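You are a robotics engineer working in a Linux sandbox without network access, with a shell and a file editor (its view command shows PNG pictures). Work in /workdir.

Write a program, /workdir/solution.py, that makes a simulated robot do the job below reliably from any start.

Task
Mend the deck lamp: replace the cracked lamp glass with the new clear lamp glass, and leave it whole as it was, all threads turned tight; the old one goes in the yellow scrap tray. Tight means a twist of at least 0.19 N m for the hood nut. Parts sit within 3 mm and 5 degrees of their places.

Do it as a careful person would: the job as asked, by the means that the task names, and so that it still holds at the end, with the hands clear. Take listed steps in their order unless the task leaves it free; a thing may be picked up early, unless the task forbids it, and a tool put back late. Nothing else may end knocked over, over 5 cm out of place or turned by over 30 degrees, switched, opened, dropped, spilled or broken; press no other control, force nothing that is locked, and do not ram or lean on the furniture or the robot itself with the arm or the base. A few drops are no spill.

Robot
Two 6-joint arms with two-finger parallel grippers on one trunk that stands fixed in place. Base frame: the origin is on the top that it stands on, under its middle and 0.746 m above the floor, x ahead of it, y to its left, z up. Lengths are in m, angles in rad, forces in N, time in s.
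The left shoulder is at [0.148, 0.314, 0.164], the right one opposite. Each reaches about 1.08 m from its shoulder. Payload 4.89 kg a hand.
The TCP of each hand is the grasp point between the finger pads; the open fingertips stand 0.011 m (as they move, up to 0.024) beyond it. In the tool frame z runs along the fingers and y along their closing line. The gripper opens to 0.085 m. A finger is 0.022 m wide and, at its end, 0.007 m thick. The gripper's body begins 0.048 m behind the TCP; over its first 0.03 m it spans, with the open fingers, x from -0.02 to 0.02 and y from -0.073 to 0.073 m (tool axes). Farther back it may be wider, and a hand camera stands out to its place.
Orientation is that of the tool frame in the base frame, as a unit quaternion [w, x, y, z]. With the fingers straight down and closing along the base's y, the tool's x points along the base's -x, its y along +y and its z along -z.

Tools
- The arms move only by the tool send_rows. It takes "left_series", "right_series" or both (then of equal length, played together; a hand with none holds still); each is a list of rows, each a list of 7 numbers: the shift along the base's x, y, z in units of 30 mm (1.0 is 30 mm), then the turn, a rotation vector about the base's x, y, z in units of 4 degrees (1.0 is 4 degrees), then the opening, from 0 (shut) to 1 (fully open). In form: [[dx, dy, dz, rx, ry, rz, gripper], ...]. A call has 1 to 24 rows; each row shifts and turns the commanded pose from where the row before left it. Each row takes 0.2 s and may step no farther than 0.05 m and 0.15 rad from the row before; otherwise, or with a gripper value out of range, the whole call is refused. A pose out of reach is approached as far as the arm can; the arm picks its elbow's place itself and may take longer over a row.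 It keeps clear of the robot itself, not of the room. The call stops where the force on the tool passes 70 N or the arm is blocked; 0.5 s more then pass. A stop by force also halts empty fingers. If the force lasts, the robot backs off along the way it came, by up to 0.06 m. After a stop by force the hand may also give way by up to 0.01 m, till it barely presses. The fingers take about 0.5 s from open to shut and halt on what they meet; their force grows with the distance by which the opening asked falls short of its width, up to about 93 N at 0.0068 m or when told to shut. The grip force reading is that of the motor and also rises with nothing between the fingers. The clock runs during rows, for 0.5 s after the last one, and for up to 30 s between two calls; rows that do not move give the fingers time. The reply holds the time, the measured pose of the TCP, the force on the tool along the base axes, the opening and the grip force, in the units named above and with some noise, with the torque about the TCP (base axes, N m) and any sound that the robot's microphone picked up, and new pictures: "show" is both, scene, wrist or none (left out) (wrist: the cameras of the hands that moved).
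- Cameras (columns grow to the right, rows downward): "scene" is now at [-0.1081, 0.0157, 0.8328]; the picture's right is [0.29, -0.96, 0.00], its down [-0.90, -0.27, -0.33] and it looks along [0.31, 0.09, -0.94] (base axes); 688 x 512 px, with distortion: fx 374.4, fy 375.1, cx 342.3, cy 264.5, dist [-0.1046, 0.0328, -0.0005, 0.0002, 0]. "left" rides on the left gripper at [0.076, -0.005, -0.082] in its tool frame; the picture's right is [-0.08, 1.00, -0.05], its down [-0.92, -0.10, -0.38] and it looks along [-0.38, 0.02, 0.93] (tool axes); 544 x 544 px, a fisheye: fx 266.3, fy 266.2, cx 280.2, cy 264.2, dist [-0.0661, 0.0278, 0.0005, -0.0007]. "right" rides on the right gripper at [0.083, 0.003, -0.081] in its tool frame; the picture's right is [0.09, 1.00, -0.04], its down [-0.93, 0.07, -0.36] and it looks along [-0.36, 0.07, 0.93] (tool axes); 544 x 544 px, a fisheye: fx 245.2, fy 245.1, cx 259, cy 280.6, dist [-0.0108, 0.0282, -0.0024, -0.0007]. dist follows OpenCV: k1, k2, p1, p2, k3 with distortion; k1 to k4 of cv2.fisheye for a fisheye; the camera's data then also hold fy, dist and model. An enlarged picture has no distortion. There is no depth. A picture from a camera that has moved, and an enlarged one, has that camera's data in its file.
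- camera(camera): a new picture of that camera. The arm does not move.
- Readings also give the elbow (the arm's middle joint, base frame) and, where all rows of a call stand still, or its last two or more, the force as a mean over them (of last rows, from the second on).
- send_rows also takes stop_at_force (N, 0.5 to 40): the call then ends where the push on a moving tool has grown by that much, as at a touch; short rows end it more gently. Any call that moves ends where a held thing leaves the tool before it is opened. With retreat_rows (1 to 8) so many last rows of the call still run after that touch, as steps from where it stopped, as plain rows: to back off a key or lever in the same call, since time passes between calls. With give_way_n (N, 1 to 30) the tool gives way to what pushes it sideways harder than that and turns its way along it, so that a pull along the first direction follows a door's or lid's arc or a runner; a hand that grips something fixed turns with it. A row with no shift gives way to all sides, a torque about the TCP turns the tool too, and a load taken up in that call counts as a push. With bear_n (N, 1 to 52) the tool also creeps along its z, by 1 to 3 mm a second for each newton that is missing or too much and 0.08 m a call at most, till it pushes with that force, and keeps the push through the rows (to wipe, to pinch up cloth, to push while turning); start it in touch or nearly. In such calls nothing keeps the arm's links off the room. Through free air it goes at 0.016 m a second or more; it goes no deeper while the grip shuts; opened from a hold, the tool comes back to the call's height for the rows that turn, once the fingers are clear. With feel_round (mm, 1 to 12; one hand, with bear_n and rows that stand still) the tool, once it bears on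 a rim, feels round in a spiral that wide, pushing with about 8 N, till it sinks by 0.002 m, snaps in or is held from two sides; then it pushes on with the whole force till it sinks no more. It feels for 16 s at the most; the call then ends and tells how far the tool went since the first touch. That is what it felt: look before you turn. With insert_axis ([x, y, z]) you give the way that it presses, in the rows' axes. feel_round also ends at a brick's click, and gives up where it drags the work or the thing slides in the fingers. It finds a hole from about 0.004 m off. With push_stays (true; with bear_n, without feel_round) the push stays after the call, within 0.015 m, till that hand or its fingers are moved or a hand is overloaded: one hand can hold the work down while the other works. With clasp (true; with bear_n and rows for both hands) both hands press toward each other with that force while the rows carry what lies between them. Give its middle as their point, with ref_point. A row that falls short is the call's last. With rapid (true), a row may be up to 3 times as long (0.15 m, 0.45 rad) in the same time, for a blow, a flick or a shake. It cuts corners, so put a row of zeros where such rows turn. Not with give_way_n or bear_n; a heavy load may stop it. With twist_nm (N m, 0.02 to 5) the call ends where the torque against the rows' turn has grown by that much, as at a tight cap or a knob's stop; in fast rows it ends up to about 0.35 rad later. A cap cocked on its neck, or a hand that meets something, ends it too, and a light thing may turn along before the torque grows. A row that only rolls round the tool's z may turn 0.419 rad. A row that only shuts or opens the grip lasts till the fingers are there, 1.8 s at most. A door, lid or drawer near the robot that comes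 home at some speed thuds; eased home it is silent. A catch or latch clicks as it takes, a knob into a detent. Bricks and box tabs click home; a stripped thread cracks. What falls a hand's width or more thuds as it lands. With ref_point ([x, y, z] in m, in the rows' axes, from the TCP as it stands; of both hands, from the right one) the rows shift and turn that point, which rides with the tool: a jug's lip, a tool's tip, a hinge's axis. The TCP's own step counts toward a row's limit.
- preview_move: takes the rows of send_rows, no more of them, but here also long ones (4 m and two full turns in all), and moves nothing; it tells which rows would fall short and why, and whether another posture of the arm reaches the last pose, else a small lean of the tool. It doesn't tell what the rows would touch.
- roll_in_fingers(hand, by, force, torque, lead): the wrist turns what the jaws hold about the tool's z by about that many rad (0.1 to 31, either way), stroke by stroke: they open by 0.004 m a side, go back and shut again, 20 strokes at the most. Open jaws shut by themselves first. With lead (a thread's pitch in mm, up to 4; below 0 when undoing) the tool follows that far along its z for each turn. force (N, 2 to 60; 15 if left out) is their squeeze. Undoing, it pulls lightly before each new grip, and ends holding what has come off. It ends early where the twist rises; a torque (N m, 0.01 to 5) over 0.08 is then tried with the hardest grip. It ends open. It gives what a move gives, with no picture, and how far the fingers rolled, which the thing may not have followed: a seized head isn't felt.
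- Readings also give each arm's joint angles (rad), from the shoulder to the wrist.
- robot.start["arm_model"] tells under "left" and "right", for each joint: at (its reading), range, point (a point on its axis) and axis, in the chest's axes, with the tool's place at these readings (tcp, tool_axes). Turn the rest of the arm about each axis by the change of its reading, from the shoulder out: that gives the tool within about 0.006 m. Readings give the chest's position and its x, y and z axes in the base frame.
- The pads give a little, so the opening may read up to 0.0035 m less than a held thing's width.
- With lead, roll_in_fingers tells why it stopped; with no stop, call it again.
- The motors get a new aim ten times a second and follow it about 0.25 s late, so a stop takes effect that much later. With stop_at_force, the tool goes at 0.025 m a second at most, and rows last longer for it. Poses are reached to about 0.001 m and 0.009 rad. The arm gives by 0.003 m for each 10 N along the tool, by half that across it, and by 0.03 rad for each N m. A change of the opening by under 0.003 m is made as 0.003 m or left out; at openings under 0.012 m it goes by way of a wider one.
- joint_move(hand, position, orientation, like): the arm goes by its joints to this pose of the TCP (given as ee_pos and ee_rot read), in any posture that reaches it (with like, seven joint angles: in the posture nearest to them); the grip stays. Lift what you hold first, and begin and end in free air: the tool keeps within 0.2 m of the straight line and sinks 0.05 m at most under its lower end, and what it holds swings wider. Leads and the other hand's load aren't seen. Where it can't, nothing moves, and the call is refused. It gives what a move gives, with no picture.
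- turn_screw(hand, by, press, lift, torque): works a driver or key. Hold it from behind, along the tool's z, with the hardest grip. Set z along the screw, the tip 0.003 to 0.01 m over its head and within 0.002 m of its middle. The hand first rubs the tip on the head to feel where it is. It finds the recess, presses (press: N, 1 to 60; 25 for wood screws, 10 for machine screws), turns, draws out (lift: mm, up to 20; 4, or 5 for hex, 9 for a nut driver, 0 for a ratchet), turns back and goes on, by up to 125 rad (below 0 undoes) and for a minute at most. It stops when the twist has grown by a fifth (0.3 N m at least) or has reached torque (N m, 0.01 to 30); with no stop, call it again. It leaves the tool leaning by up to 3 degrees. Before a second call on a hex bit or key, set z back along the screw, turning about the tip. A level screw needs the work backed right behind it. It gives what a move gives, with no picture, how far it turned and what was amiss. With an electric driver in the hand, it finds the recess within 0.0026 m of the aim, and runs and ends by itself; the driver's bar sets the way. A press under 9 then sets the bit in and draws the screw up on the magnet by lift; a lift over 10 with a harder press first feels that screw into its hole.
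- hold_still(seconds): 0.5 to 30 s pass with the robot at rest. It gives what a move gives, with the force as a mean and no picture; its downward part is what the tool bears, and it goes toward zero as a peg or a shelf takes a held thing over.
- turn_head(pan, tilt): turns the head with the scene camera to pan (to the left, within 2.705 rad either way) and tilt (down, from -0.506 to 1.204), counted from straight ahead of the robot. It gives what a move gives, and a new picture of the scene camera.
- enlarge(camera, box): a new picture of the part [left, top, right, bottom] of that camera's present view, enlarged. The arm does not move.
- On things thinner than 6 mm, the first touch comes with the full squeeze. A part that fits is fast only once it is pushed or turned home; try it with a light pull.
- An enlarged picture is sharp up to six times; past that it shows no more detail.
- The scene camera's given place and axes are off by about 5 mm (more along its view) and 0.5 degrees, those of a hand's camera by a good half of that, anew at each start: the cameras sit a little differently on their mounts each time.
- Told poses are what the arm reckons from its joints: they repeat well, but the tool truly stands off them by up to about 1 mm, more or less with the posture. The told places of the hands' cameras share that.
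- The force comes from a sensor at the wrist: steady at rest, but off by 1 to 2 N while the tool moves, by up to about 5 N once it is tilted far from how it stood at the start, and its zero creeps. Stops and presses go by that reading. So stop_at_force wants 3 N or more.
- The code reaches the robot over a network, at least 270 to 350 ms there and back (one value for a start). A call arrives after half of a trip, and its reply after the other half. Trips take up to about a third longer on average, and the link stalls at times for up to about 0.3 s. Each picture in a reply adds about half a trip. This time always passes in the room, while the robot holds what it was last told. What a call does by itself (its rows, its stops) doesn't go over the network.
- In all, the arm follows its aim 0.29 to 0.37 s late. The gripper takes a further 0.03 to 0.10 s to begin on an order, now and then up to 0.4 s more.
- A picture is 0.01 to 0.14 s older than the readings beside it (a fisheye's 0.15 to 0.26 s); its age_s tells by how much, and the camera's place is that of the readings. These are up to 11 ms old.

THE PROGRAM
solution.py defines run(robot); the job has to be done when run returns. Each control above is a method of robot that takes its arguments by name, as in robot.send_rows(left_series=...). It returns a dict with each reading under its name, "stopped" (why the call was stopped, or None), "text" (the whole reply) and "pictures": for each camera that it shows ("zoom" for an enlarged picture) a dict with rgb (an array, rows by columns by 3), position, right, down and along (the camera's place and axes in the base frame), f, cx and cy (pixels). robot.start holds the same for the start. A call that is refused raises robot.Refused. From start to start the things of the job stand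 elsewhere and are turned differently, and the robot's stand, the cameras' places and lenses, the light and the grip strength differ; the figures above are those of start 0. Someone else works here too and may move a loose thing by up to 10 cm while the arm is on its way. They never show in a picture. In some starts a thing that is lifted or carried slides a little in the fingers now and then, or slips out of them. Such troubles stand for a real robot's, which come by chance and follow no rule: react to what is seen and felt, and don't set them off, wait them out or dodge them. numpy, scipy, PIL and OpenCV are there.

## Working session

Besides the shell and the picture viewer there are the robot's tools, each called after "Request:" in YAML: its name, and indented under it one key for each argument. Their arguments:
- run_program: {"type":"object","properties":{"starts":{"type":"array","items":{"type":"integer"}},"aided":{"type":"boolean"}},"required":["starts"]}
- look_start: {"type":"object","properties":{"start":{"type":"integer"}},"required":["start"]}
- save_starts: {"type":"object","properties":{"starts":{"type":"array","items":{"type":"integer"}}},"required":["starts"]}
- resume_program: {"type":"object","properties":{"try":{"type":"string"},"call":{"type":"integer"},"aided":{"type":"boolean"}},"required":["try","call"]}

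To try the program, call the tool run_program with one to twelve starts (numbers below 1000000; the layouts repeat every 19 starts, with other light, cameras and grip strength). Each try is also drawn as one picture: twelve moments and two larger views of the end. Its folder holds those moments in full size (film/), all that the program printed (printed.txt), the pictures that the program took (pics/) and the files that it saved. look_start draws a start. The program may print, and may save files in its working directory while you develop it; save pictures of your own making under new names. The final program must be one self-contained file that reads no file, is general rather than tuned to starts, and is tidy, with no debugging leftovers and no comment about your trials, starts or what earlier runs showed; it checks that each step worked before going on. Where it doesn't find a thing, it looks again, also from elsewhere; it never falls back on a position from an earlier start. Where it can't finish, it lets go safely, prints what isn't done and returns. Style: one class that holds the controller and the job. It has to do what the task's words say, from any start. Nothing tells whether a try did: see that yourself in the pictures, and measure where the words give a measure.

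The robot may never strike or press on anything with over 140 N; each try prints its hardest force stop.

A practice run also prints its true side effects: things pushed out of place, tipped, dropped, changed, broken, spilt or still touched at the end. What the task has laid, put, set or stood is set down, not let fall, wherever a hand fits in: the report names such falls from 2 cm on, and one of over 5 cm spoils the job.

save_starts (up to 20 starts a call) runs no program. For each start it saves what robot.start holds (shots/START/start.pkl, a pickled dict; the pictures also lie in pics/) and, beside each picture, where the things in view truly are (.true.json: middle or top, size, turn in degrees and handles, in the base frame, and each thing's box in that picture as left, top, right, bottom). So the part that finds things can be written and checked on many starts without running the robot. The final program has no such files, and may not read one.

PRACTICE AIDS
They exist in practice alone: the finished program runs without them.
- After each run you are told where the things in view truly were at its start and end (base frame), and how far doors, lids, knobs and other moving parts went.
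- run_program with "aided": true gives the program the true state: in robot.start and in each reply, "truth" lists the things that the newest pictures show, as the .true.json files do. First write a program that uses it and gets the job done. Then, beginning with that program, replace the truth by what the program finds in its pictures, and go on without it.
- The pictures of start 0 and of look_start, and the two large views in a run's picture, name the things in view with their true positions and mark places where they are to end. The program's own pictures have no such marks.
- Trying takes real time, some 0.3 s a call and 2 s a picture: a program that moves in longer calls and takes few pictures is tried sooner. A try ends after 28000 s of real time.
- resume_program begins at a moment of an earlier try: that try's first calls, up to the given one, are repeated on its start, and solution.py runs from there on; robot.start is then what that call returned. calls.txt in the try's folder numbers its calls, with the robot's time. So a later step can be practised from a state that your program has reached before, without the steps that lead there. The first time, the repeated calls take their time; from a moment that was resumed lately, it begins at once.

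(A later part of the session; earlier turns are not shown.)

```bash
cd /workdir/dev; cat src/30_hand.py
```

```text
    # ---------------------------------------------------------------- the left hand

    def holds(self):
        """Poses in which the left fingertips bear on the tank and leave room for the right hand, the best first."""
        lamp, s = self.lamp(), self.size
        work = [(tip + rise * UP, down(lamp[3] + yaw * DEG)) for tip in self.posts for yaw in range(42, 139, 24) for rise in (.01, .05)]
        work = self.posture("right", np.array([p for p, _ in work]), np.array([R for _, R in work]))
        centres, radii, _ = self.balls("right", work, .034, [])
        other = np.column_stack([centres.reshape(-1, 3), np.tile(radii, len(centres))])
        angles = self.random.uniform([120, 30, 0], [200, 72, 360], (700, 3))
        for scatter in (5, 2, 0):
            azimuth, tilt, roll = angles.T[..., None] * DEG
            z = -np.sin(tilt) * level(azimuth[:, 0]) - np.cos(tilt) * UP
            x = unit(UP - z * z[:, 2:])
            R = np.stack([x, np.cross(z, x), z], -1) @ spin(roll * UP)
            p = lamp[:3] + (.047 * s + .012) * UP + .058 * s * level(azimuth[:, 0]) - z * (tips(0) - .009)
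            good = (tilt[:, 0] < 1.25) & np.all([self.links("left", self.posture("left", p + dz * UP, R))[2] for dz in (-.012, 0, .012)], 0)
            if not good.any():
                return []
            angles, p, R = angles[good], p[good], R[good]
            gaps, tank = self.gaps("left", self.posture("left", p - .012 * UP, R), 0, other=other), 6 + len(self.walls)
            gaps[:, -4:, tank] = 1
            gaps[:, -4:, tank + 1:] += .02
            gaps[:, :, [tank - 2, tank]] += .03
            gaps[:, :, 1] = np.maximum(gaps[:, :, 1], .007 + .15 * gaps[:, :, 1])
            order = np.argsort(-gaps.min((1, 2)))
            best = angles[order[:10]]
            angles = np.vstack([best, np.repeat(best, 15, 0) + self.random.normal(size=(15 * len(best), 3)) * scatter * [1, 1, 3]])
        return [(p[i], R[i]) for i in order[:40:10] if gaps[i].min() > .004]

    def hold_lamp(self):
        """Presses the lamp on the table with the left fingertips, unless they are doing so."""
        if self.unloaded is not None and self.press():
            return
        for p, R in self.holds():
            self.let_lamp_go(rest=False)
            self.open(0, "left")
            if not self.travel("left", p + .012 * UP, R, needed=False):
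                continue
            self.shift("left", [0, 0, 0], rest=2)
            self.unloaded = self.force("left")
            touched = self.shift("left", -.022 * UP, step=.002, stop_at_force=4)
            if touched and self.press():
                return
        raise RuntimeError("the left hand cannot hold the lamp")

    def press(self):
        """Sets the left hand's push, straight down; returns whether the fingertips alone bear it."""
        for _ in range(6):
            missing = HOLD_FORCE * UP - (self.force("left") - self.unloaded)
            if np.linalg.norm(missing) < 3.5:
                break
            if "leant on" in self.now["text"] or self.shift("left", -.00028 * missing, rest=3):
                return False
        return (self.force("left") - self.unloaded)[2] > .6 * HOLD_FORCE

    def let_lamp_go(self, rest=True):
        if self.unloaded is not None:
            self.unloaded = None
            self.shift("left", .022 * UP, step=.004)
            self.anchor("left")
            if rest:
                self.rest("left")

    # ---------------------------------------------------------------- taking and putting

    def grip_point(self, name, pose):
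        return pose[:3] + (self.measure(name, "depth") + tips(self.measure(name, "width"))) * UP

    def hover_point(self, name, pose):
        return pose[:3] + (self.measure(name, "top") + .042) * UP

    def grip_axes(self, name, pose, on_lamp):
        """The turn of the hand that leaves most room for taking or putting a part at this pose."""
        if name == "hood":
            yaws = pose[3] + np.radians([180, 165, 150, 135, 120, 90, 45, 0])
        elif on_lamp:
            yaws = self.lamp()[3] + np.radians([90, 100, 80, 110, 70, 120, 60])
        else:
            yaws = np.radians([90, 105, 75, 120, 60, 135, 45, 150, 30, 165, 15, 180, 0])
        choices = [down(yaw, SCRAP_LEAN * (name == "cracked glass")) for yaw in yaws]
        poses = [(point(name, pose), R) for R in choices for point in (self.grip_point, self.hover_point)]
        skip = (name, "posts", *self.fitted) if on_lamp else (name,)
        room = self.room("right", poses, width=self.measure(name, "width") + .014, load=[], skip=skip).reshape(-1, 2).min(1)
        return choices[np.minimum(room, .018).argmax()]

    def surround(self, name):
        """Finds a part from above and lowers the open fingers around it; returns its pose."""
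        self.open(self.measure(name, "width") + .014)
        for _ in range(6):
            guess, on_lamp = self.place(name), name in self.fitted
            self.travel("right", self.hover_point(name, guess), self.grip_axes(name, guess, on_lamp))
            pose = self.find(self.shape(name), guess, [.012, .012, .009, .15 * (name == "hood")])
            if pose is None:
                self.sight_lamp_again() if on_lamp else self.search(name, guess)
                continue
            self.note(name, pose)
            R = self.grip_axes(name, pose, on_lamp)
            self.travel("right", self.hover_point(name, pose) - .008 * UP, R)
            if not self.line("right", self.grip_point(name, pose), R, step=.005, stop_at_force=5):
                seen = self.find(self.shape(name), pose, [.003, .003, .002, .03 * (name == "hood")])
                if seen is not None:
                    return seen
            self.line("right", self.hover_point(name, pose))
        raise RuntimeError(f"the fingers do not get around the {name}")

    def note(self, name, pose):
        """Keeps where a part was seen; a part on the lamp tells where the lamp is."""
        if name not in self.fitted:
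            self.loose[name] = pose
        elif name in NUTS:
            self.posts[NUTS.index(name), :2] = pose[:2]
        else:
            self.posts[:, :2] += pose[:2] - self.lamp()[:2]

    def close(self, name, squeeze):
        self.squeeze["right"] = squeeze
        return self.row(width=self.measure(name, "width"))

    def lift(self, name, pose):
        """Grips the part between the fingers and lifts it; returns whether it came along."""
        on_lamp = name in self.fitted
        self.send("right", [self.close(name, .005)])
        p, R = self.pose()
        if name != "hood":
            pose = np.array([*pose[:3], np.arctan2(R[1, 0], R[0, 0]), *pose[4:]])
        rise = self.seat(name)[2] + self.measure(name, "free") - pose[2] if on_lamp else .008
        if not self.holding() or self.shift("right", rise * UP, step=.003, stop_at_force=4 if name in NUTS else 14):
            self.line("right", p, step=.003, stop_at_force=10)
            self.open(self.measure(name, "width") + .01)
            return False
        self.fitted.discard(name)
        self.loose.pop(name, None)
        self.held = name, R.T @ (pose[:3] - p), R.T @ frame(pose)
        self.load["right"] = [(*(self.held[1] + self.held[2] @ [0, y, z]), r) for y, z, r in self.measure(name, "balls")]
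        self.shift("right", (.045 if on_lamp and "glass" in name else .012) * UP, step=.012)
        return True

    def tool_pose(self, goal, yaw):
        """The pose of the tool at which the held part stands upright at the goal, with this yaw."""
        _, offset, axes = self.held
        R = spin(yaw * UP) @ axes.T
        return goal[:3] - R @ offset, R

    def carry(self, goal, yaw, rise):
        """Brings the held part above a goal; returns whether it is still in the fingers."""
        p, R = self.tool_pose(goal, yaw)
        return self.holding() and self.travel("right", p + rise * UP, R) and self.sight_held()

    def lower(self, goal, yaw, rise):
        """Lowers the held part till it bears, slowly from this height on; returns how far above the goal it ends."""
        p, R = self.tool_pose(goal, yaw)
        self.line("right", np.array([*p[:2], self.pose()[0][2]]), R)
        if not self.line("right", p + rise * UP, R, step=.005, stop_at_force=4):
            self.shift("right", -(rise + .004) * UP, step=.0015, stop_at_force=4)
        return self.pose()[0][2] - p[2]

    def release(self, leave=True):
        """Opens the fingers; returns where the part is by the hand's reckoning."""
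        name, offset, axes = self.held
        p, R = self.pose()
        pose = np.array([*(p + R @ offset), Rotation.from_matrix(R @ axes).as_euler("ZXY")[0], 0, 0, self.size])
        self.held = None
        self.open(self.measure(name, "width") + .01)
        if leave:
            self.line("right", np.array([*p[:2], self.hover_point(name, pose)[2]]), step=.012)
        return pose

    def free_spot(self, name):
        """A pose for a part on the bare table, near the lamp but in nobody's way."""
        space = ndimage.distance_transform_edt(self.bare)[::4, ::4].ravel() * CELL
        points = GRID[::4, ::4].reshape(-1, 3) + self.table * UP
        pillars = np.array([q for key, group in self.things().items() for q in np.array(group) + [0, 0, .03 * ("glass" in key), 0]])
        space = np.min([space, (cdist(points[:, :2], pillars[:, :2]) - pillars[:, 2]).min(1),
                        (points @ self.leaflet[:, :3].T - self.leaflet[:, 3]).max(1)], 0)
        points = points[(space > (.09 if name == "hood" else .05)) & (points[:, 0] > .1) & (points[:, 1] < self.posts[1, 1])]
        points = points[np.argsort(np.linalg.norm(points - self.posts[0], axis=1))] + self.measure(name, "foot") * UP
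        for some in np.array_split(points, len(points) // 40 + 1):
            goal = self.reachable(name, some, [150, 120] if name == "hood" else [90], .025)
            if goal is not None:
                return goal
        raise RuntimeError(f"there is no room to lay down the {name}")

    def tray_spot(self, name):
        """A pose for a part near the middle of the tray."""
        points = GRID[np.linalg.norm(GRID[..., :2] - self.tray.mean((0, 1)), axis=-1) < .08]
        depth = np.array([self.in_tray(point) for point in points])
        cost = .1 * np.linalg.norm(points[:, :2] - self.things()["tray"][0][:2], axis=1) - depth
        points = points[np.argsort(cost)][:np.count_nonzero(depth > .04)] + (self.table + .004 + self.measure(name, "foot")) * UP
        goal = self.reachable(name, points[::3], [90, 120, 60], .018, ("tray",))
        if goal is None:
            raise RuntimeError("the tray is out of reach")
        return goal

    def in_tray(self, point):
        """How far inside the tray's rim a point is."""
        return cv2.pointPolygonTest(self.tray * 1000, (float(point[0] * 1000), float(point[1] * 1000)), True) / 1000

    def reachable(self, name, points, yaws, margin, skip=()):
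        """The first pose of the held part at these points for which the arm has room, or None."""
        turn = Rotation.from_matrix(down(0) @ self.held[2]).as_euler("ZXY")[0]
        goals = np.array([[*point, yaw * DEG + turn, 0, 0, self.size] for point in points for yaw in yaws])
        if not len(goals):
            return None
        poses = [self.tool_pose(goal[:3] + dz * UP, goal[3]) for goal in goals for dz in (-.006, .05)]
        good = self.room("right", poses, width=self.measure(name, "width") + .014, load=[], skip=skip).reshape(-1, 2).min(1) > margin
        return goals[good.argmax()] if good.any() else None

    def lay_down(self, name):
        """Sets the held part on the table, or the cracked glass in the tray; returns whether it got there."""
        scrap = name == "cracked glass"
        for _ in range(4):
            goal = self.tray_spot(name) if scrap else self.free_spot(name)
            if not self.carry(goal, goal[3], .055 if scrap else .025):
                return False
            if not scrap or self.over_tray(goal):
                if abs(self.lower(goal, goal[3], .006)) < .0035:
                    self.loose[name] = self.release()
                    return True
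                self.shift("right", .05 * UP)
            if not self.rest("right"):
                return False
            self.map_table()
        raise RuntimeError(f"the {name} cannot be set down")

    def over_tray(self, goal):
        """Whether the hand's camera shows the tray around a goal."""
        known = self.tray
        there = self.spot_tray(self.picture("right")) and self.in_tray(goal) > .03
        self.tray = known
        return there

    def put_on(self, name):
        """Puts the held part on the lamp; returns whether it got there."""
        ends = [NUTS.index(name)] if name in NUTS else [0, 1] if name == "hood" else []
        slack = .0095 * self.size if name in NUTS else .0015
        for attempt in range(7):
            R = self.grip_axes(name, self.seat(name), True)
            turn = 0 if name == "hood" else Rotation.from_matrix(R @ self.held[2]).as_euler("ZXY")[0] - self.lamp()[3]
            rise = .042 if name in NUTS else .06
            if not self.carry(self.seat(name), self.lamp()[3] + turn, rise):
                return False
            if not self.sight_lamp(ends):
                self.sight_lamp_again()
                continue
            goal = self.seat(name)
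            goal[:3] += .0008 * (attempt > 1) * level(attempt * 2.5)
            left = self.lower(goal, goal[3] + turn, self.measure(name, "free"))
            if left < slack and self.holding():
                self.release(leave=name not in NUTS)
                self.fitted.add(name)
                return True
            self.shift("right", (rise - left) * UP, step=.006)
        raise RuntimeError(f"the {name} does not go on the lamp")

    def bring(self, name, put, prepare=None):
        """Takes a part and puts it somewhere; looks for it again if it is lost on the way."""
        for _ in range(5):
            if not self.lift(name, prepare(name) if prepare and name in self.fitted else self.surround(name)):
                continue
            if put(name):
                return
            self.search(name, self.release())
        raise RuntimeError(f"the {name} could not be moved")

    # ---------------------------------------------------------------- the nuts

    def turning_room(self, name, yaws):
        """Whether the open hand has room around a nut on the lamp, for each of these yaws."""
        poses = [(self.grip_point(name, self.seat(name)), down(yaw)) for yaw in yaws]
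        return self.room("right", poses, width=.036, load=[], skip=("posts", *self.fitted)) > .003

    def swing(self, name):
        """The yaws between which the hand that is around a nut can turn, the lower one first."""
        R, ends = self.aim["right"][1], []
        for step in (-6 * DEG, 6 * DEG):
            yaws = np.arctan2(-R[1, 0], -R[0, 0]) + step * np.arange(18)
            clear = self.turning_room(name, yaws) & ((yaws - self.lamp()[3] - np.pi / 2) / step < 8.2)
            count = np.r_[clear[1:], False].argmin()
            while count and "right hand would fall short" in self.call("preview_move", right_series=[self.row(turn=step * UP)] * (count + 1)):
                count -= 1
            ends.append(yaws[count])
        if ends[1] - ends[0] < 10 * DEG:
            raise RuntimeError(f"the hand has no room to turn the {name}")
        return np.array(ends)

    def jolted(self):
        """Whether the right hand has met something hard or has been pushed off its aim."""
        met = any(word in (self.now.get("stopped") or "") for word in ("limit", "blocked"))
        return met or np.linalg.norm(self.pose()[0] - self.aim["right"][0]) > .0035

    def sight_nut(self, name, pose):
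        """Opens the fingers around a nut on its post and returns its pose; after a jolt, they come down on it anew."""
        jolted = self.jolted()
        self.open(self.measure(name, "width") + (.014 if jolted else .008))
        seen = None if jolted else self.find(NUT, pose, [.004, .004, .003])
        if seen is None:
            self.shift("right", .03 * UP, step=.005)
            seen = self.surround(name)
        self.note(name, seen)
        return seen

    def wind_back(self, name, pose, yaw):
        """Rows that open the fingers and take them to this yaw, centred on the nut."""
        here, axes = self.aim["right"]
        turn = Rotation.from_matrix(down(yaw) @ axes.T).as_rotvec()
        roll = axes[:, 2] * (turn @ axes[:, 2])
        count = int(np.linalg.norm(roll) / .41) + 1
        self.squeeze["right"] = 0.0
        rows = [self.row(width=self.measure(name, "width") + .008)] + [self.row(turn=roll / count)] * count
        rest = Rotation.from_matrix(down(yaw) @ (spin(roll) @ axes).T).as_rotvec()
        return rows + [self.row(shift=self.grip_point(name, pose) - here, turn=rest)]

    def twist(self):
        return self.now["right_wrist_torque"][2]

    def turn(self, name, pose, yaws, rounds, squeeze=.003, slowly=False, push=0.0, **limit):
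        """Turns a nut by strokes from one yaw to the other; returns its pose and whether it met resistance."""
        angle = yaws[1] - yaws[0]
        lead, steps = PITCH * angle / (2 * np.pi), int(abs(angle) / (.075 if slowly else .41)) + 1
        for _ in range(max(int(rounds * PITCH / abs(lead)), 1)):
            rows = self.wind_back(name, pose, yaws[0]) + [self.close(name, squeeze)]
            stroke = [self.row(shift=slowly * (lead - push) / steps * UP, turn=angle / steps * UP)] * steps
            if slowly:
                stopped = self.send("right", rows) or self.send("right", stroke, **limit)
            else:
                stopped = self.send("right", rows + stroke)
            pose, resisted = pose + [0, 0, lead, 0, 0, 0, 0], "torque" in stopped or self.twist() > .1
            if resisted or self.jolted():
                break
        return self.sight_nut(name, pose), resisted

    def unscrew(self, name):
        """Turns a nut till it rises no more; returns its pose, with the fingers around it."""
        self.hold_lamp()
        pose = self.surround(name)
        yaws = self.swing(name)
        for squeeze in SQUEEZES:
            pose = self.turn(name, pose, yaws, 0, squeeze, slowly=True)[0]
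            for _ in range(14):
                before = pose[2]
                pose = self.turn(name, pose, yaws, 1)[0]
                if pose[2] - before < .38 * PITCH:
                    break
            if pose[2] - self.seat(name)[2] > .003:
                self.send("right", self.wind_back(name, pose, yaws.mean()))
                return pose
        raise RuntimeError(f"the {name} does not come off")

    def screw_down(self, name):
        """Runs the nut between the fingers down its thread and tightens it."""
        pose = self.seat(name)
        pose[2] += self.pose()[0][2] - self.grip_point(name, pose)[2]
        pose, yaws = self.sight_nut(name, pose), self.swing(name)[::-1]
        first = pose[2]
        for _ in range(30):
            left = (pose[2] - self.seat(name)[2]) / PITCH
            if left > 2 and first - pose[2] < .4 * PITCH:
                pose, resisted = self.turn(name, pose, yaws, .3, slowly=True, push=.0005, twist_nm=.15)
            elif left > .8:
                pose, resisted = self.turn(name, pose, yaws, min(left - .5, 1.1))
            else:
                pose, resisted = self.turn(name, pose, yaws, .3, slowly=True, twist_nm=.15)
            if resisted and pose[2] - self.seat(name)[2] > .002:
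                pose = self.turn(name, pose, yaws[::-1], .3, slowly=True)[0]
            elif resisted and self.tighten(name, pose):
                return
        raise RuntimeError(f"the {name} does not run down its thread")

    def tighten(self, name, pose):
        """Turns a nut in small steps till the wrist reads the twist that is wanted; returns False if it still runs free."""
        self.hold_lamp()
        yaw, best = self.swing(name)[1], 0.0
        for squeeze in SQUEEZES:
            self.send("right", self.wind_back(name, pose, yaw))
            zero, twists = self.twist(), [0.0, 0.0]
            stopped = self.send("right", [self.close(name, squeeze)])
            while not stopped and len(twists) < 7 and sorted(twists)[-2] < TIGHT:
                stopped = self.shift("right", [0, 0, 0], -3 * DEG * UP)
                twists.append(0.0 if stopped else self.twist() - zero)
            pose, best = self.sight_nut(name, pose), max(best, sorted(twists)[-2])
            if best < .08 and not stopped:
                return False
            if best >= TIGHT:
                break
        if best < .75 * TIGHT:
            raise RuntimeError(f"the {name} does not get tight")
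        self.line("right", self.hover_point(name, pose), step=.012)
        return True
```

```bash
cd /workdir/dev; cat src/40_job.py; cat devlayer.py; cat mk.py; cat ed.py sl.sh
```

```text
    # ---------------------------------------------------------------- the job

    @staticmethod
    def perch(heading):
        """The left arm stretched upward at this heading."""
        return np.array([heading, np.interp(heading, [-1, 0, 1.2, 2.3], [.12, .2, .2, 0]), *REST["left"][2:]])

    def raise_arms(self):
        for hand, goal in (("left", self.perch(self.stance("left")[0])), ("right", REST["right"])):
            chain = np.array([self.stance(hand)] * 3 + [goal])
            chain[1, 2] = max(chain[1, 2], .48)
            chain[2, 1:3] = goal[1:3]
            if self.send(hand, self.rows_along(hand, chain)):
                raise RuntimeError(f"the {hand} arm is blocked")
            self.anchor(hand)

    def sweep_room(self, heading=REST["left"][0], skip=()):
        """The least clearance from what the raised left arm draws nearer to in turning to this heading."""
        gaps = self.gaps("left", np.linspace(self.stance("left"), self.perch(heading), 80), skip=skip).min(1)
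        return gaps.min(0)[gaps.min(0) < gaps[0] - .0005].min(initial=1)

    def swing_left(self, margin):
        """Turns the raised left arm to its rest, or else from the lamp the other way; returns whether it is at rest."""
        others = np.arange(2.3, self.stance("left")[0], -.05) if "clear glass" in self.loose else []
        for heading in (REST["left"][0], *others):
            if self.sweep_room(heading) > margin:
                self.send("left", self.rows_along("left", [self.posture("left", *self.aim["left"]), self.perch(heading)]))
                self.anchor("left")
                break
        return np.abs(self.stance("left") - REST["left"]).max() < .03

    def scan_for_glass(self):
        return any(self.scan("clear glass", self.lamp() + [dx, dy, 0, 0, 0, 0, 0], .13) for dx, dy in ((0, .15), (.1, .25)))

    def survey_lamp(self):
        self.open(.05)
        for _ in range(3):
            rough = self.spot_lamp()
            self.size = rough[6]
            self.set_lamp(rough)
            scene = self.picture("scene")
            self.spot_leaflet(scene)
            self.spot_tray(scene)
            self.scan_for_glass()
            self.swing_left(.014)
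            done = self.calibrate()
            self.open(.05)
            self.rest("right")
            if done:
                seen = self.find(WHOLE_LAMP, self.lamp(), [.025, .025], "scene", .3)
                if seen is not None:
                    self.mount["scene"][:3] += np.array([scene[key] for key in AXES]) @ (self.lamp() - seen)[:3]
                return
        raise RuntimeError("the nuts are not to be seen clearly")

    def make_way(self):
        """Swings the left arm round, after moving what its shoulder would meet."""
        for _ in range(4):
            self.rest("right")
            self.scan_for_glass()
            if self.swing_left(.003):
                return
            self.map_table()
            if self.sweep_room(skip=["clear glass"]) > .003:
                self.bring("clear glass", self.lay_down)
            else:
                self.shift_lamp()
        raise RuntimeError("the left arm has no room to swing round")

    def shift_lamp(self):
        """Sets the lamp down a little farther from the left shoulder."""
        posts, choices = self.posts, []
        others = np.array([q for key, group in self.things().items() if key in ("mast", "tray", "clear glass") for q in group])
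        for far in (.008, .014, .02, .026):
            for angle in np.radians(range(-120, 1, 15)):
                self.posts = posts + far * level(angle)
                beside = (np.linalg.norm(others[:, :2] - self.lamp()[:2], axis=1) - others[:, 2]).min() - .081 * self.size
                worth = min(self.sweep_room(skip=["clear glass"]), .012) + min(beside, .006)
                worth += .007 * self.turning_room(NUTS[0], self.lamp()[3] + np.radians(range(42, 139, 6))).mean()
                choices.append((worth - .15 * far, far, angle))
        self.posts = posts
        _, far, angle = max(choices)
        pose = self.surround("hood")
        self.send("right", [self.close("hood", .007)])
        self.shift("right", .007 * UP, step=.002)
        self.shift("right", far * level(angle), step=.005, stop_at_force=8)
        self.shift("right", -.011 * UP, step=.0015, stop_at_force=8)
        moved_by = (self.pose()[0] - pose[:3]) * [1, 1, 0]
        self.open(self.measure("hood", "width") + .014)
        self.line("right", self.hover_point("hood", pose) + moved_by, step=.012)
        self.posts = posts + moved_by
        if not self.sight_lamp():
            raise RuntimeError("the lamp is not where it was set down")

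    def map_table(self):
        for pan in (None, 0.0, -.5, .5):
            if pan is not None:
                self.lenses["scene"] = self.call("turn_head", pan=pan, tilt=1.2)["pictures"]["scene"]
            scene = self.picture("scene")
            self.bare = ndimage.binary_closing(coloured(scene, self.table, 110, 45, .1))
            if self.spot_tray(scene):
                return scene
        raise RuntimeError("the tray is not to be seen")

    def survey_table(self):
        self.rest("right")
        self.spot_leaflet(self.map_table())
        self.search("clear glass", self.lamp() + [0, .15, 0, 0, 0, 0, 0])

    def remove(self, name):
        self.bring(name, self.lay_down, self.unscrew if name in NUTS else None)

    def check_scrap(self):
        for _ in range(3):
            self.rest("right")
            self.let_lamp_go()
            self.map_table()
            self.search("cracked glass", self.loose["cracked glass"])
            if self.in_tray(self.loose["cracked glass"]) > .025:
                return
            self.remove("cracked glass")
        raise RuntimeError("the cracked glass does not stay in the tray")

    def fit(self, name):
        """Puts the glass or the hood on the lamp and sees that it sits right."""
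        for _ in range(3):
            self.bring(name, self.put_on)
            pose = self.find(self.shape(name), self.seat(name), [.006, .006, .008, .05 * (name == "hood"), .06, .06], count=10000)
            if pose is None:
                self.search(name, self.seat(name))
            elif (np.abs(pose - self.seat(name)) < [.0025, .0025, .002, .06, .04, .04, 1]).all():
                return
        raise RuntimeError(f"the {name} does not sit right")

    def fasten(self, name):
        self.hold_lamp()
        self.bring(name, self.put_on)
        self.screw_down(name)

    def try_nut(self, name):
        """Feels that a nut is still tight."""
        if not self.tighten(name, self.surround(name)):
            self.screw_down(name)

    def withdraw(self):
        self.rest("right")
        self.let_lamp_go()

    def steps(self):
        return [("raise the arms", self.raise_arms),
                ("find the lamp", self.survey_lamp),
                ("swing the left arm aside", self.make_way),
                ("find the tray and the clear glass", self.survey_table),
                *((f"take off the {name}", partial(self.remove, name)) for name in (*NUTS, "hood", "cracked glass")),
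                ("see the cracked glass in the tray", self.check_scrap),
                *((f"put on the {name}", partial(self.fit, name)) for name in ("clear glass", "hood")),
                *((f"screw on the {name}", partial(self.fasten, name)) for name in NUTS),
                (f"try the {NUTS[0]} once more", partial(self.try_nut, NUTS[0])),
                ("take the hands away", self.withdraw)]

    def let_go(self):
        """Sets down what the right hand holds and lifts both hands clear."""
        def empty_hand():
            if self.held and not self.lay_down(self.held[0]):
                self.release()

        def lift_hand():
            if self.held:
                self.shift("right", (self.table - self.pose()[0][2]) * UP, step=.004, stop_at_force=4)
            self.open(self.width["right"] + .008)
            self.shift("right", .06 * UP, step=.005, stop_at_force=8)

        for action in (empty_hand, lift_hand, partial(self.let_lamp_go, rest=False)):
            with suppress(RuntimeError, self.robot.Refused):
                action()

    def run(self):
        steps = self.steps()
        for i, (_, step) in enumerate(steps):
            try:
                step()
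            except (RuntimeError, self.robot.Refused) as trouble:
                self.let_go()
                print(f"Stopped: {trouble}. Not done: {'; '.join(title for title, _ in steps[i:])}.")
                return
        print("The lamp is mended and the cracked glass is in the tray.")


def run(robot):
    LampJob(robot).run()


# ======================= development layer
import builtins, pickle, base64, zlib, traceback, sys, os
np.set_printoptions(precision=4, suppress=True, linewidth=200)
_LOG=open('log.txt','w')
def log(*a): builtins.print(*a,file=_LOG,flush=True)
def mm(v,d=1): return '['+' '.join(f'{x*1000:.{d}f}' for x in np.ravel(v))+']'
def ps(q): return mm(q[:3])+' a['+' '.join(f'{x/DEG:.1f}' for x in q[3:6])+f'] s{q[6]:.3f}'
_match=match; LAST={}; SEEN={}
def match(picture,shape,guess,span,random,count=3000):
    q,f=_match(picture,shape,guess,span,random,count); LAST.update(pic=picture,q=q,f=f); return q,f
_ls=least_squares
def least_squares(*a,**k):
    r=_ls(*a,**k); log('  CAL',mm(r.x[:3]),np.degrees(r.x[3:6]).round(2),'s',r.x[11].round(4),'res',r.fun.round(2)); return r
SHAPES={id(v):k for k,v in list(globals().items()) if k.isupper() and isinstance(v,list)}
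TRUE={'NUT':('hood nut',0),'GLASS':('glass',0),'HOOD':('lamp hood',.0506),'WHOLE_LAMP':('deck lamp',.157),'HOODED_LAMP':('deck lamp',.157),'OPEN_LAMP':('deck lamp',.157)}
class Dev(LampJob):
    n=0; truth=[]
    def call(self,name,**k):
        r=super().call(name,**k); self.n+=1
        if 'truth' in r and name in('camera','enlarge'):
            self.truth=r['truth']
            for t in self.truth:
                c=np.array(t.get('centre',t.get('top')))
                if 'nut' not in t['name']:
                    o=SEEN.setdefault(t['name'],c)
                    if np.linalg.norm(o-c)>.008 and abs(o[2]-c[2])<.003: log('  TRUEMOVED',t['name'],o,c)
                    SEEN[t['name']]=c
        if name in('send_rows','hold_still'):
            h='left' if 'left_series' in k else 'right'; p,R=self.pose(h); f=sys._getframe(); st=[]
            while f and f.f_code.co_name!='run': st.append(f.f_code.co_name); f=f.f_back
            st=[x for x in st if x not in('call','send','bring','remove','fit','fasten')][::-1]
            lean=np.degrees(R[:2,2]).round(1)
            log(f"{self.n} [{r['time']:.0f}] {'.'.join(st[-4:])} {h[0]} p{mm(p)} y{np.degrees(np.arctan2(-R[1,0],-R[0,0])):.1f} {lean if h=='right' else ''} F{self.force(h).round(1)} T{r[h+'_wrist_torque'][2]} w{r[h+'_gripper_width']*1000:.1f} g{r[h+'_grasp_force']:.0f} {(r['stopped'] or '')[:70]}")
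            if h=='right' and self.unloaded is not None and self.n%10==0: log('      L',(self.force('left')-self.unloaded).round(1))
            for t in r['text'].split('\n'):
                if not t.startswith(('time','left_','right_','chest','head pan','left joints allow','right joints allow','stopped','hardest press','stops so far')): log('   >>',t[:200])
        return r
    def find(self,shape,guess,span,camera='right',*a,**k):
        r=super().find(shape,guess,span,camera,*a,**k); q,f,p=LAST['q'],LAST['f'],LAST['pic']; nm=SHAPES.get(id(shape),'?'); e=''
        if nm in TRUE:
            c=[t for t in self.truth if TRUE[nm][0] in t['name'] and 'centre' in t]
            if c:
                t=min(c,key=lambda t:np.linalg.norm(t['centre'][:2]-q[:2])); e=f"err{mm(q[:3]-[*t['centre'][:2],t['foot_top_z'][1]-TRUE[nm][1]*self.size])} y{t['yaw']:.0f} t{t['tilt']}"
        log(f"{self.n}   FIND {nm} {camera[0]} {'ok' if r is not None else 'NONE'} {f:.2f} {ps(q)} d{mm((q-guess)[:3])} {e}")
        im=p['rgb'][...,::-1].copy()
        for u,v in project(p,outline(shape,q[None],p['position'])[0][0]): cv2.circle(im,(int(u*16),int(v*16)),24,(255,255,0),-1,cv2.LINE_AA,4)
        cv2.putText(im,f'{self.n} {nm} {f:.2f}',(5,22),0,.8,(255,0,255),2); cv2.imwrite(f'f{self.n:04d}.jpg',im,[1,80])
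        return r
    def route(self,hand,goal,margin=.018):
        r=super().route(hand,goal,margin)
        if r is None:
            D=self.gaps(hand,np.array([self.stance(hand),goal])); log('  NOROUTE',hand,margin,goal,[(d.min().round(4),tuple(map(int,np.unravel_index(d.argmin(),d.shape)))) for d in D],{k:len(v) for k,v in self.things().items()})
        return r
    def spot_leaflet(self,p):
        super().spot_leaflet(p); log('  LEAF',ps(LAST['q']),LAST['f'])
    def spot_tray(self,p):
        r=super().spot_tray(p); log('  TRAY',r,r and cv2.minAreaRect(self.tray*1000)); return r
    def dump(self,tag):
        d={k:v for k,v in self.__dict__.items() if k not in('robot','now','truth')}
        d['lenses']={c:{k:(np.zeros(v.shape,np.uint8) if k=='rgb' else v) for k,v in l.items() if k!='edges'} for c,l in self.lenses.items()}
        open(f'state_{self.n:04d}_{tag}.b64','w').write(base64.b64encode(zlib.compress(pickle.dumps(d))).decode())
    def swing(self,name):
        r=super().swing(name); log('  SWING',np.degrees(r).round()); return r
    def hold_lamp(self): super().hold_lamp(); log('  HOLD',self.stance('left').round(3))
    def screw_down(self,name): self.dump('screw'); return super().screw_down(name)
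    def tighten(self,*a): self.dump('tighten'); return super().tighten(*a)
    def put_on(self,name): self.dump('puton'); return super().put_on(name)
    def let_go(self): log(traceback.format_exc()); self.dump('fail'); super().let_go()
    def steps(self):
        def wrap(i,t,s):
            def run(): log(f'=== {i} {t}'); self.dump(f's{i}'); s()
            return t,run
        S=[wrap(i,*s) for i,s in enumerate(super().steps())]
        return ([wrap(-1,'extra',lambda:extra(self))] if 'extra' in globals() else [])+S[FIRST:LASTSTEP]+([wrap(99,'post',lambda:post(self))] if 'post' in globals() else [])
def run(robot):
    if STATE: robot.start.setdefault('pictures',{})
    j=Dev(robot)
    for t in robot.start.get('truth',[]): SEEN[t['name']]=np.array(t.get('centre',t.get('top')))
    if STATE: j.__dict__.update(pickle.loads(zlib.decompress(base64.b64decode(STATE))))
    j.run()
import sys,glob,argparse,py_compile
a=argparse.ArgumentParser(); a.add_argument('--final',action='store_true'); a.add_argument('--state'); a.add_argument('--first',type=int,default=0); a.add_argument('--last',type=int,default=99); a.add_argument('--extra'); a=a.parse_args()
s=''.join(open(f).read() for f in sorted(glob.glob('/workdir/dev/src/*.py')))
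if not a.final:
    s+=open('/workdir/dev/devlayer.py').read()+f"FIRST,LASTSTEP={a.first},{a.last}\nSTATE={open(glob.glob(a.state)[0]).read() if a.state else ''!r}\n"
    if a.extra: s+=open(a.extra).read()
open('/workdir/solution.py','w').write(s); compile(s,'solution.py','exec'); print(s.count('\n'),'lines')
import glob
def rep(a,b,n=1):
    hits=[f for f in sorted(glob.glob('/workdir/dev/src/*.py'))+['/workdir/dev/devlayer.py'] if a in open(f).read()]
    total=sum(open(f).read().count(a) for f in hits)
    assert total==n,(total,a)
    for f in hits:
        s=open(f).read(); open(f,'w').write(s.replace(a,b))
def meth(name,new):
    """replace a whole method"""
    import re
    for f in sorted(glob.glob('/workdir/dev/src/*.py')):
        s=open(f).read(); m=re.search(r'^    def '+name+r'\(.*?(?=^    def |^    @|^    # ---|^def |\Z)',s,re.S|re.M)
        if m:
            old=m[0]; tail=old[len(old.rstrip('\n')):]
            open(f,'w').write(s[:m.start()]+(new.strip('\n')+tail if new else '')+s[m.end():]); return
    raise KeyError(name)
#!/bin/bash
# short log
sed 's/stopped in row/STOP/; s/(right hand): the//; s/(left hand): the//; s/screw_down\.//g; s/tighten.tighten/tighten/; s/hold_lamp.hold_lamp/hold/; s/put_on.put_on/put_on/; s/force on the tool changed.*/touch/; s/torque grew.*/TWIST/; s/ a\[[^]]* 0.0 0.0\] s[0-9.]*//; s/ \[[ 0-9.-]*\] F/ F/; s/  */ /g'
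```

```bash
cd /workdir/dev; cat src/01_shapes.py src/02_parts.py src/20_eye.py
```

```text
def circle(r, z, count=40):
    """Outline points of a level circle, in mm: x, y, z, radius, angle, share of the near side, slope, facing."""
    return [(0, 0, z, r, a, 0, 0, 1) for a in np.linspace(0, 2 * np.pi, count, endpoint=False)]


def front(r, z, count=16, far=0):
    """The half of a level circle that is turned to the camera, or away from it."""
    return [(0, 0, z, r, np.pi * far, share, 0, 1) for share in np.linspace(-.9, .9, count)]


def flanks(r, low, high, count=6):
    """The two sides of an upright cylinder, as the camera sees them."""
    return [(0, 0, z, r, 0, side, np.pi / 2, 1) for z in np.linspace(low, high, count) for side in (-1, 1)]


def edge(a, b, count=8):
    dx, dy, dz = np.subtract(b, a)
    direction = (np.arctan2(dy, dx) - np.pi / 2, 0, np.arctan2(dz, np.hypot(dx, dy)))
    return [(*point, 0, *direction, 0) for point in np.linspace(a, b, count)]


def moved(shape, x=0.0, y=0.0, z=0.0):
    return [(q[0] + x, q[1] + y, q[2] + z, *q[3:]) for q in shape]


def project(picture, points):
    c = (points - picture["position"]) @ np.array([picture["right"], picture["down"], picture["along"]]).T
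    off = np.hypot(c[..., 0], c[..., 1]) + 1e-9
    k = picture.get("dist", np.zeros(5))
    if picture.get("model") == "fisheye":
        t = np.arctan2(off, c[..., 2])
    else:
        t, k = np.minimum(off / np.maximum(c[..., 2], 1e-3), 20), [k[0], k[1], k[4], 0]
    gain = t * np.polyval([*k[::-1], 1], t * t) / off
    return np.stack([picture["f"] * c[..., 0] * gain + picture["cx"],
                     picture.get("fy", picture["f"]) * c[..., 1] * gain + picture["cy"]], -1)


def sample(image, pixels):
    return cv2.remap(image, pixels.astype(np.float32), None, cv2.INTER_LINEAR)


def edges(picture):
    """Thin edges, each as the cosine and sine of twice its direction."""
    if "edges" not in picture:
        smooth = cv2.GaussianBlur(picture["rgb"].astype(np.float32), (0, 0), .7 if "model" in picture else 1.4)
        dx, dy = cv2.Scharr(smooth, -1, 1, 0), cv2.Scharr(smooth, -1, 0, 1)
        tensor = ((dx + 1j * dy) ** 2).sum(-1)
        slope = np.sqrt(tensor)
        noise = max(np.median(np.abs(slope)), 12.0)
        thin = cv2.Canny(slope.real.astype(np.int16), slope.imag.astype(np.int16), 2 * noise, 3.5 * noise, L2gradient=True)
        field = (thin > 0) * tensor / (np.abs(tensor) + (3 * noise) ** 2)
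        picture["edges"] = np.dstack([field.real, field.imag]).astype(np.float32)
    return picture["edges"]


def frame(pose):
    """The axes of a pose (x, y, z, yaw, tilt about x, tilt about y, size)."""
    return Rotation.from_euler("ZXY", pose[..., 3:6]).as_matrix()


def outline(shape, poses, eye):
    """Points and tangents of a shape at these poses, seen from an eye."""
    x, y, z, r, angle, share, slope, facing = np.array(shape).T
    axes = frame(poses)
    size = poses[:, 6:] / 1000
    seen = np.einsum("ni,nij->nj", eye - poses[:, :3], axes) / size
    dx, dy = seen[:, :1] - x, seen[:, 1:2] - y
    angle = angle + facing * np.arctan2(dy, dx) + share * np.arccos(np.minimum(r / np.hypot(dx, dy), .7))
    cos, sin = np.cos(angle), np.sin(angle)
    points = np.stack([x + r * cos, y + r * sin, z + 0 * cos], -1) * size[..., None]
    tangents = np.stack([-sin * np.cos(slope), cos * np.cos(slope), np.sin(slope) + 0 * cos], -1)
    return poses[:, None, :3] + points @ axes.transpose(0, 2, 1), tangents @ axes.transpose(0, 2, 1)


def support(picture, shape, poses, blur):
    """For each pose, the share of the shape's outline that lies on edges of the picture."""
    field, shares = cv2.GaussianBlur(edges(picture), (0, 0), blur) * (2.4 * blur), []
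    for some in np.array_split(poses, len(poses) // 500 + 1):
        points, tangents = outline(shape, some, picture["position"])
        pixels = project(picture, points)
        u, v = np.moveaxis(unit(project(picture, points + 2e-4 * tangents) - pixels + 1e-9), -1, 0)
        cos, sin = np.moveaxis(sample(field, pixels), -1, 0)
        shares.append(np.clip(cos * (v * v - u * u) - 2 * sin * u * v, -.3, 1.1).mean(1))
    return np.concatenate(shares)


def match(picture, shape, guess, span, random, count=3000):
    """The pose within a span of the guess at which the shape fits the picture best, and how well it fits."""
    guess, span = np.asarray(guess, float), np.asarray(span, float)
    pixels = project(picture, outline(shape, guess + np.eye(8, 7, -1) * 1e-3, picture["position"])[0])
    per_pixel = 1e-3 / (np.linalg.norm(pixels[1:] - pixels[0], axis=-1).mean(1) + 1e-6)
    blur = 1.5
    while np.prod(np.maximum(span / per_pixel / blur, 1)) > count:
        blur *= 1.1
    poses = np.vstack([guess, guess + random.uniform(-1, 1, (count, 7)) * span])
    while True:
        score = support(picture, shape, poses, max(blur, 1.3))
        poses = poses[np.argsort(-score)]
        if blur < .3:
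            return poses[:5].mean(0), score.max()
        if blur > 1.3:
            cells = np.floor(poses[:, :4] / per_pixel[:4] / blur / 2)
            poses = poses[np.sort(np.unique(cells, axis=0, return_index=True)[1])[:50]]
        else:
            poses = poses[:16]
        steps = random.normal(size=(12 * len(poses), 7)) * np.minimum(.8 * blur * per_pixel, span / 2)
        poses = np.clip(np.vstack([poses, np.repeat(poses, 12, 0) + steps]), guess - span, guess + span)
        blur *= .78


def coloured(picture, z, hue, spread, saturation):
    """The cells of GRID, at a height, that show a colour once the picture is balanced on the green top."""
    points = GRID + z * UP
    pixels = project(picture, points)
    pixels[unit(points - picture["position"]) @ picture["along"] < .55] = -9
    rgb = sample(cv2.GaussianBlur(picture["rgb"].astype(np.float32), (0, 0), .8), pixels)
    lit = rgb[(rgb.min(-1) > 35) & (np.linalg.norm(GRID - [.25, 0, 0], axis=-1) < .45)]
    greenness = lit[:, 1] / lit[:, [0, 2]].max(1)
    top = np.median(lit[greenness >= np.percentile(greenness, 70)], axis=0)
    h, s, v = np.moveaxis(cv2.cvtColor(rgb / top * np.float32([.4, .49, .38]), cv2.COLOR_RGB2HSV), -1, 0)
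    return (np.abs((h - hue + 180) % 360 - 180) < spread) & (s > saturation) & (v > .1)


def blobs(mask):
    """The connected patches of a mask as points of GRID, the largest first."""
    labels = ndimage.label(mask)[0]
    sizes = np.bincount(labels.ravel())[1:]
    return [GRID[labels == i + 1] for i in np.argsort(-sizes)[:12]]


# Outlines and measures of the things in mm, at size 1. Nuts, posts and glasses count from their top,
# the hood from the top of its arms, the lamp and the leaflet from the table.
POST_Y, POST_Z, PITCH = 62.5, 157.0, .001
NUT = circle(13.2, 0) + front(14, -.85, 20) + front(14, -14.5) + circle(4.15, 0, 16) + front(3.63, -.52, 8, far=1)
POST = circle(2.16, 0, 20) + front(3.25, -1.8, 8, far=1) + flanks(3.25, -12, -3)
COLLAR = circle(8, -21.2, 24) + front(8, -27, 8)
GLASS = circle(30.2, 0) + circle(26.9, 0) + flanks(30.2, -80, -10, 8) + front(30.2, -86)
HOOD = circle(42, 0, 36) + circle(11.8, 50.6, 20) + front(19.4, 43.3, 10)
NUTTED_HOOD = HOOD + moved(circle(13.6, 15, 24), y=POST_Y) + moved(circle(13.6, 15, 24), y=-POST_Y)
TANK = front(81, 5) + circle(81, 32) + moved(circle(9.45, 54.6, 16), x=57.5)
OPEN_LAMP = TANK + circle(35.5, 59.5) + circle(32.4, 59.5, 20)
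LEAFLET = edge((-92, -200, 0), (-92, 200, 0), 30) + edge((48, -200, 253), (48, 200, 253), 20)
for end in (-1, 1):
    HOOD += moved(circle(4.35, 0, 10), y=POST_Y * end) + edge((-12, 75.4 * end, 0), (12, 75.4 * end, 0))
    HOOD += edge((13.8, 45 * end, 0), (13.8, 74 * end, 0)) + edge((-13.8, 45 * end, 0), (-13.8, 74 * end, 0))
    LEAFLET += edge((-92, 200 * end, 0), (48, 200 * end, 253), 25)
    OPEN_LAMP += moved((POST + COLLAR)[::2], y=POST_Y * end, z=POST_Z)
HOODED_LAMP = TANK + moved(HOOD, z=143)
WHOLE_LAMP = TANK + moved(NUTTED_HOOD, z=143)

# seat: height on the lamp; foot: height on the table; width and depth: where the fingertips take it;
# free: the lift that frees it from the lamp; pillars (y, radius, top) and balls (y, z, radius): its bulk.
KINDS = {
    "nut": dict(shape=NUT, seat=158, foot=15, top=0, width=28, depth=-11.5, free=16,
                pillars=[(0, 15, 0)], balls=[(0, -7, 15)]),
    "hood": dict(shape=HOOD, seat=143, foot=14, top=51, width=39, depth=24, free=23,
                 pillars=[(0, 42, 11), (0, 20, 51), (-60, 20, 0), (60, 20, 0)],
                 balls=[(0, 22, 42), (-60, 6, 20), (60, 6, 20)]),
    "glass": dict(shape=GLASS, seat=136, foot=86, top=0, width=60.4, depth=-28, free=14,
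                  pillars=[(0, 31, 0)], balls=[(0, -22, 34), (0, -43, 34), (0, -62, 34)])}
NUTS = ("right nut", "left nut")



    # ---------------------------------------------------------------- seeing

    def corrected(self, picture, camera):
        """The picture with what is known of the error in its camera's mounting taken out."""
        axes = np.array([picture[key] for key in AXES])
        return dict(picture, position=picture["position"] + self.mount[camera][:3] @ axes,
                    **dict(zip(AXES, spin(self.mount[camera][3:]) @ axes)))

    def picture(self, camera):
        return self.corrected(self.call("camera", camera=camera)["pictures"][camera], camera)

    def lens(self, camera):
        """The data of a camera where it is now."""
        lens = self.corrected(self.lenses[camera], camera)
        if camera == "right":
            (p, R), (first_p, first_R) = self.pose(), self.first_pose
            lens["position"] = p + R @ first_R.T @ (lens["position"] - first_p)
            lens.update({key: R @ first_R.T @ lens[key] for key in AXES})
        return lens

    def find(self, shape, guess, span, camera="right", least=.42, count=3000, hidden=()):
        """Enlarges the view around a guess; returns the shape's pose there, or None."""
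        lens, span = self.lens(camera), np.pad(span, (0, 7 - len(span)))
        corners = guess + span * [(x, y, z, 0, 0, 0, 1) for x in (-1, 1) for y in (-1, 1) for z in (-1, 1)]
        whole = np.array(lens["rgb"].shape[1::-1])
        pixels = np.clip(project(lens, outline(shape, corners, lens["position"])[0]).reshape(-1, 2), 0, whole)
        half = np.clip(np.ptp(pixels, axis=0).max() / 2 + 3, whole[1] / 12, whole[1] / 3)
        middle = np.clip((pixels.min(0) + pixels.max(0)) / 2, half, whole - half)
        box = [int(v) for v in (*(middle - half), *(middle + half))]
        picture = self.corrected(self.call("enlarge", camera=camera, box=box)["pictures"]["zoom"], camera)
        for name in hidden:
            covered = project(picture, outline(self.shape(name), self.place(name)[None], picture["position"])[0][0])
            cv2.fillConvexPoly(edges(picture), cv2.convexHull(covered.astype(np.int32)), 0)
        pose, fit = match(picture, shape, guess, span, self.random, count)
        return pose if fit >= least else None

    def lamp_shape(self):
        return WHOLE_LAMP if self.fitted >= set(NUTS) else HOODED_LAMP if "hood" in self.fitted else OPEN_LAMP

    def spot_lamp(self):
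        """Finds the lamp among the red things that the scene camera shows; returns its rough pose."""
        for pan in (None, 0.0, .6, -.6):
            if pan is not None:
                self.lenses["scene"] = self.call("turn_head", pan=pan, tilt=1.2)["pictures"]["scene"]
            red = ndimage.binary_closing(coloured(self.picture("scene"), self.table + .05, 4, 20, .5), iterations=2)
            for patch in blobs(red)[:3]:
                guess = np.array([*patch.mean(0)[:2], self.table, 0, 0, 0, .94])
                pose = self.find(self.lamp_shape(), guess, [.025, .025, 0, np.pi / 2, 0, 0, .12], "scene", .35, 30000)
                if pose is not None:
                    return pose
        raise RuntimeError("the lamp is not to be seen")

    def spot_leaflet(self, picture):
        """Fences off the leaflet and all that lies behind it."""
        pose, fit = match(picture, LEAFLET, [.45, 0, self.table, 0, 0, 0, 1.05], [.2, .4, 0, .6, 0, 0, .13], self.random, 60000)
        if fit < .4:
            self.leaflet = np.array([[0, 0, 1, .3], [-1, 0, 0, -self.lamp()[0] - .16], [0, -1, 0, .25]])
            return
        normals = unit(np.array([(0, 1, 0), (0, -1, 0), (-253, 0, 140), (1, 0, 0), (0, 0, 1.0)]))
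        offsets = dot(normals, np.array([(0, 200, 0), (0, -200, 0), (-92, 0, 0), (92, 0, 0), (0, 0, 253)]))
        normals = normals @ frame(pose).T
        self.leaflet = np.column_stack([normals, normals @ pose[:3] + offsets * pose[6] / 1000 + .005])
        self.walls[0, 3] = -pose[0] - .11

    def spot_tray(self, picture):
        """Takes the tray's outline from a picture; returns whether it shows the tray."""
        yellow = ndimage.binary_opening(coloured(picture, self.table + .025, 44, 14, .42), iterations=3)
        for patch in blobs(yellow):
            hull = cv2.convexHull(patch[:, :2].astype(np.float32))
            sides = cv2.minAreaRect(hull * 1000)[1]
            if min(sides) > 80 and max(sides) < 240:
                self.tray = hull
                return True
        return False

    def scan(self, name, around, reach, camera="scene"):
        """Looks for a part that stands on the table within reach of a point; returns whether it is there."""
        guess = np.array([*around[:2], self.table + self.measure(name, "foot"), around[3], 0, 0, self.size])
        twins = [other for other in (*self.fitted, *self.loose) if other != name and self.shape(other) is self.shape(name)]
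        turn = np.pi / 2 if name == "hood" else 0
        rough = self.find(self.shape(name), guess, [reach, reach, 0, turn], camera, .2, 30000, twins)
        pose = None if rough is None else self.find(self.shape(name), rough, [.01, .01, 0, turn / 10], camera)
        if pose is not None:
            self.loose[name] = pose
        return pose is not None

    def search(self, name, around):
        """Looks for a part with the arms out of the way, then with the hand's camera from several sides."""
        self.fitted.discard(name)
        self.loose.pop(name, None)
        self.rest("right")
        if self.scan(name, around, .13):
            return
        self.let_lamp_go()
        for dx, dy in ((0, .15), (.15, .3), (.15, 0), (0, -.15), (.2, -.3), (0, 0)):
            if self.scan(name, around + [dx, dy, 0, 0, 0, 0, 0], .15):
                return
        for dx, dy, yaw in ((0, .1, 90), (-.05, 0, 170), (.1, 0, 20), (0, .25, 90)):
            view = np.array([around[0] + dx, around[1] + dy, .25]), down(yaw * DEG)
            if self.room("right", [view])[0] > .015:
                self.travel("right", *view)
                if self.scan(name, [*self.lens("right")["position"], around[3]], .15, "right"):
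                    return
        raise RuntimeError(f"the {name} is not to be seen")

    def sight_lamp(self, ends=()):
        """Takes the lamp's place, and that of these bare posts, from the hand's camera; returns whether it is there."""
        pose = self.find(self.lamp_shape(), self.lamp(), [.012, .012, 0, .15], least=.3)
        if pose is not None:
            self.set_lamp(pose)
        reach, missed = .01 if pose is None else .004, not ends
        for end in ends:
            tip = self.find(POST, np.array([*self.posts[end], *self.lamp()[3:]]), [reach, reach], least=.5)
            if tip is None:
                missed = True
            else:
                self.posts[end] = tip[:3]
        return pose is not None or not missed

    def sight_lamp_again(self):
        """Finds a lamp that is no longer where it was."""
        self.rest("right")
        self.let_lamp_go()
        self.set_lamp(np.array([*self.spot_lamp()[:6], self.size]))

    def sight_held(self):
        """Sees how the held part sits in the fingers; returns whether it is still there."""
        name, offset, axes = self.held
        p, R = self.pose()
        guess = np.array([*(p + R @ offset), *Rotation.from_matrix(R @ axes).as_euler("ZXY"), self.size])
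        for wide in (1, 3.5):
            span = np.array([.003, .003, .004, .03 * (name == "hood"), .03, .06]) * wide
            pose = self.find(self.shape(name), guess, span, count=int(3000 * wide ** 2))
            if pose is not None:
                self.held = name, R.T @ (pose[:3] - p), R.T @ frame(pose)
                return True
        return False

    # ---------------------------------------------------------------- calibration

    def view_nuts(self):
        """Looks at the nuts from several sides: (end, camera's place, camera's axes, nut in the camera's frame at size 1)."""
        sights, span = [], [.02, .02, .02]
        for along, rise, yaw, ends in ((0, .075, 90, [0]), (0, .035, 48, [0]), (0, .035, 132, [0]), (0, .03, 90, [0]),
                                       (.5, .075, 90, [0, 1]), (.5, .075, 170, [0, 1])):
            views = [(self.posts[0] + share * (self.posts[1] - self.posts[0]) + rise * UP, down(self.lamp()[3] + yaw * DEG))
                     for share in along - np.array([0, .15, .3, .45])]
            clear = self.room("right", views, skip=("posts", *self.fitted)) > .022
            if not clear.any() or not self.travel("right", *views[clear.argmax()], needed=False):
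                continue
            for end in ends:
                pose = self.find(NUT, self.seat(NUTS[end]), span, least=.5, count=6000)
                if pose is None:
                    continue
                lens = self.lens("right")
                axes = np.array([lens[key] for key in AXES])
                if not sights:
                    error, span = pose[:3] - self.seat(NUTS[end])[:3], [.012, .012, .008]
                    self.posts, self.table = self.posts + error, self.table + error[2]
                sights.append((end, lens["position"], axes, axes @ (pose[:3] - lens["position"]) / self.size))
            if not sights:
                break
        return sights

    def calibrate(self):
        """Finds the hand camera's true mounting, the lamp's size and the posts' places; returns whether all agrees."""
        sights = self.view_nuts()
        if len(sights) < 5 or len({sight[0] for sight in sights}) < 2:
            return False
        ends, eyes, axes, seen = (np.array(column) for column in zip(*sights))

        def errors(x):
            tops = np.column_stack([x[6:10].reshape(2, 2), [x[10], x[10]]])
            miss = np.einsum("nij,nj->ni", axes, tops[ends] - eyes) - x[:3] - x[11] * seen @ spin(x[3:6])
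            miss -= .7 * unit(seen) * dot(miss, unit(seen))[:, None]
            apart = np.linalg.norm(tops[1] - tops[0]) - 2 * POST_Y * x[11] / 1000
            return np.r_[miss.ravel(), apart, x[:3] @ axes[0] @ UP, .02 * x[3:6]] * 1000

        fit = least_squares(errors, np.r_[np.zeros(6), self.posts[:, :2].ravel(), self.posts[0, 2], self.size],
                            loss="soft_l1", f_scale=.2)
        if np.abs(fit.fun).max() > 1.5:
            return False
        self.size, top = fit.x[11], fit.x[10]
        self.table = top - self.measure("nut", "seat")
        self.posts = np.column_stack([fit.x[6:10].reshape(2, 2), np.full(2, self.table + POST_Z * self.size / 1000)])
        self.open(.014)
        self.travel("right", self.seat(NUTS[0])[:3] + (tips(.014) + .012) * UP, down(self.lamp()[3] + np.pi / 2))
        touched = self.shift("right", -.024 * UP, step=.0012, stop_at_force=3)
        error = (self.pose()[0][2] - tips(.014) + .0005 - top) * UP
        self.shift("right", .02 * UP)
        if touched:
            self.mount["right"] += fit.x[:6] + np.r_[axes[0] @ error, 0, 0, 0]
            self.posts, self.table = self.posts + error, self.table + error[2]
        return bool(touched)
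```

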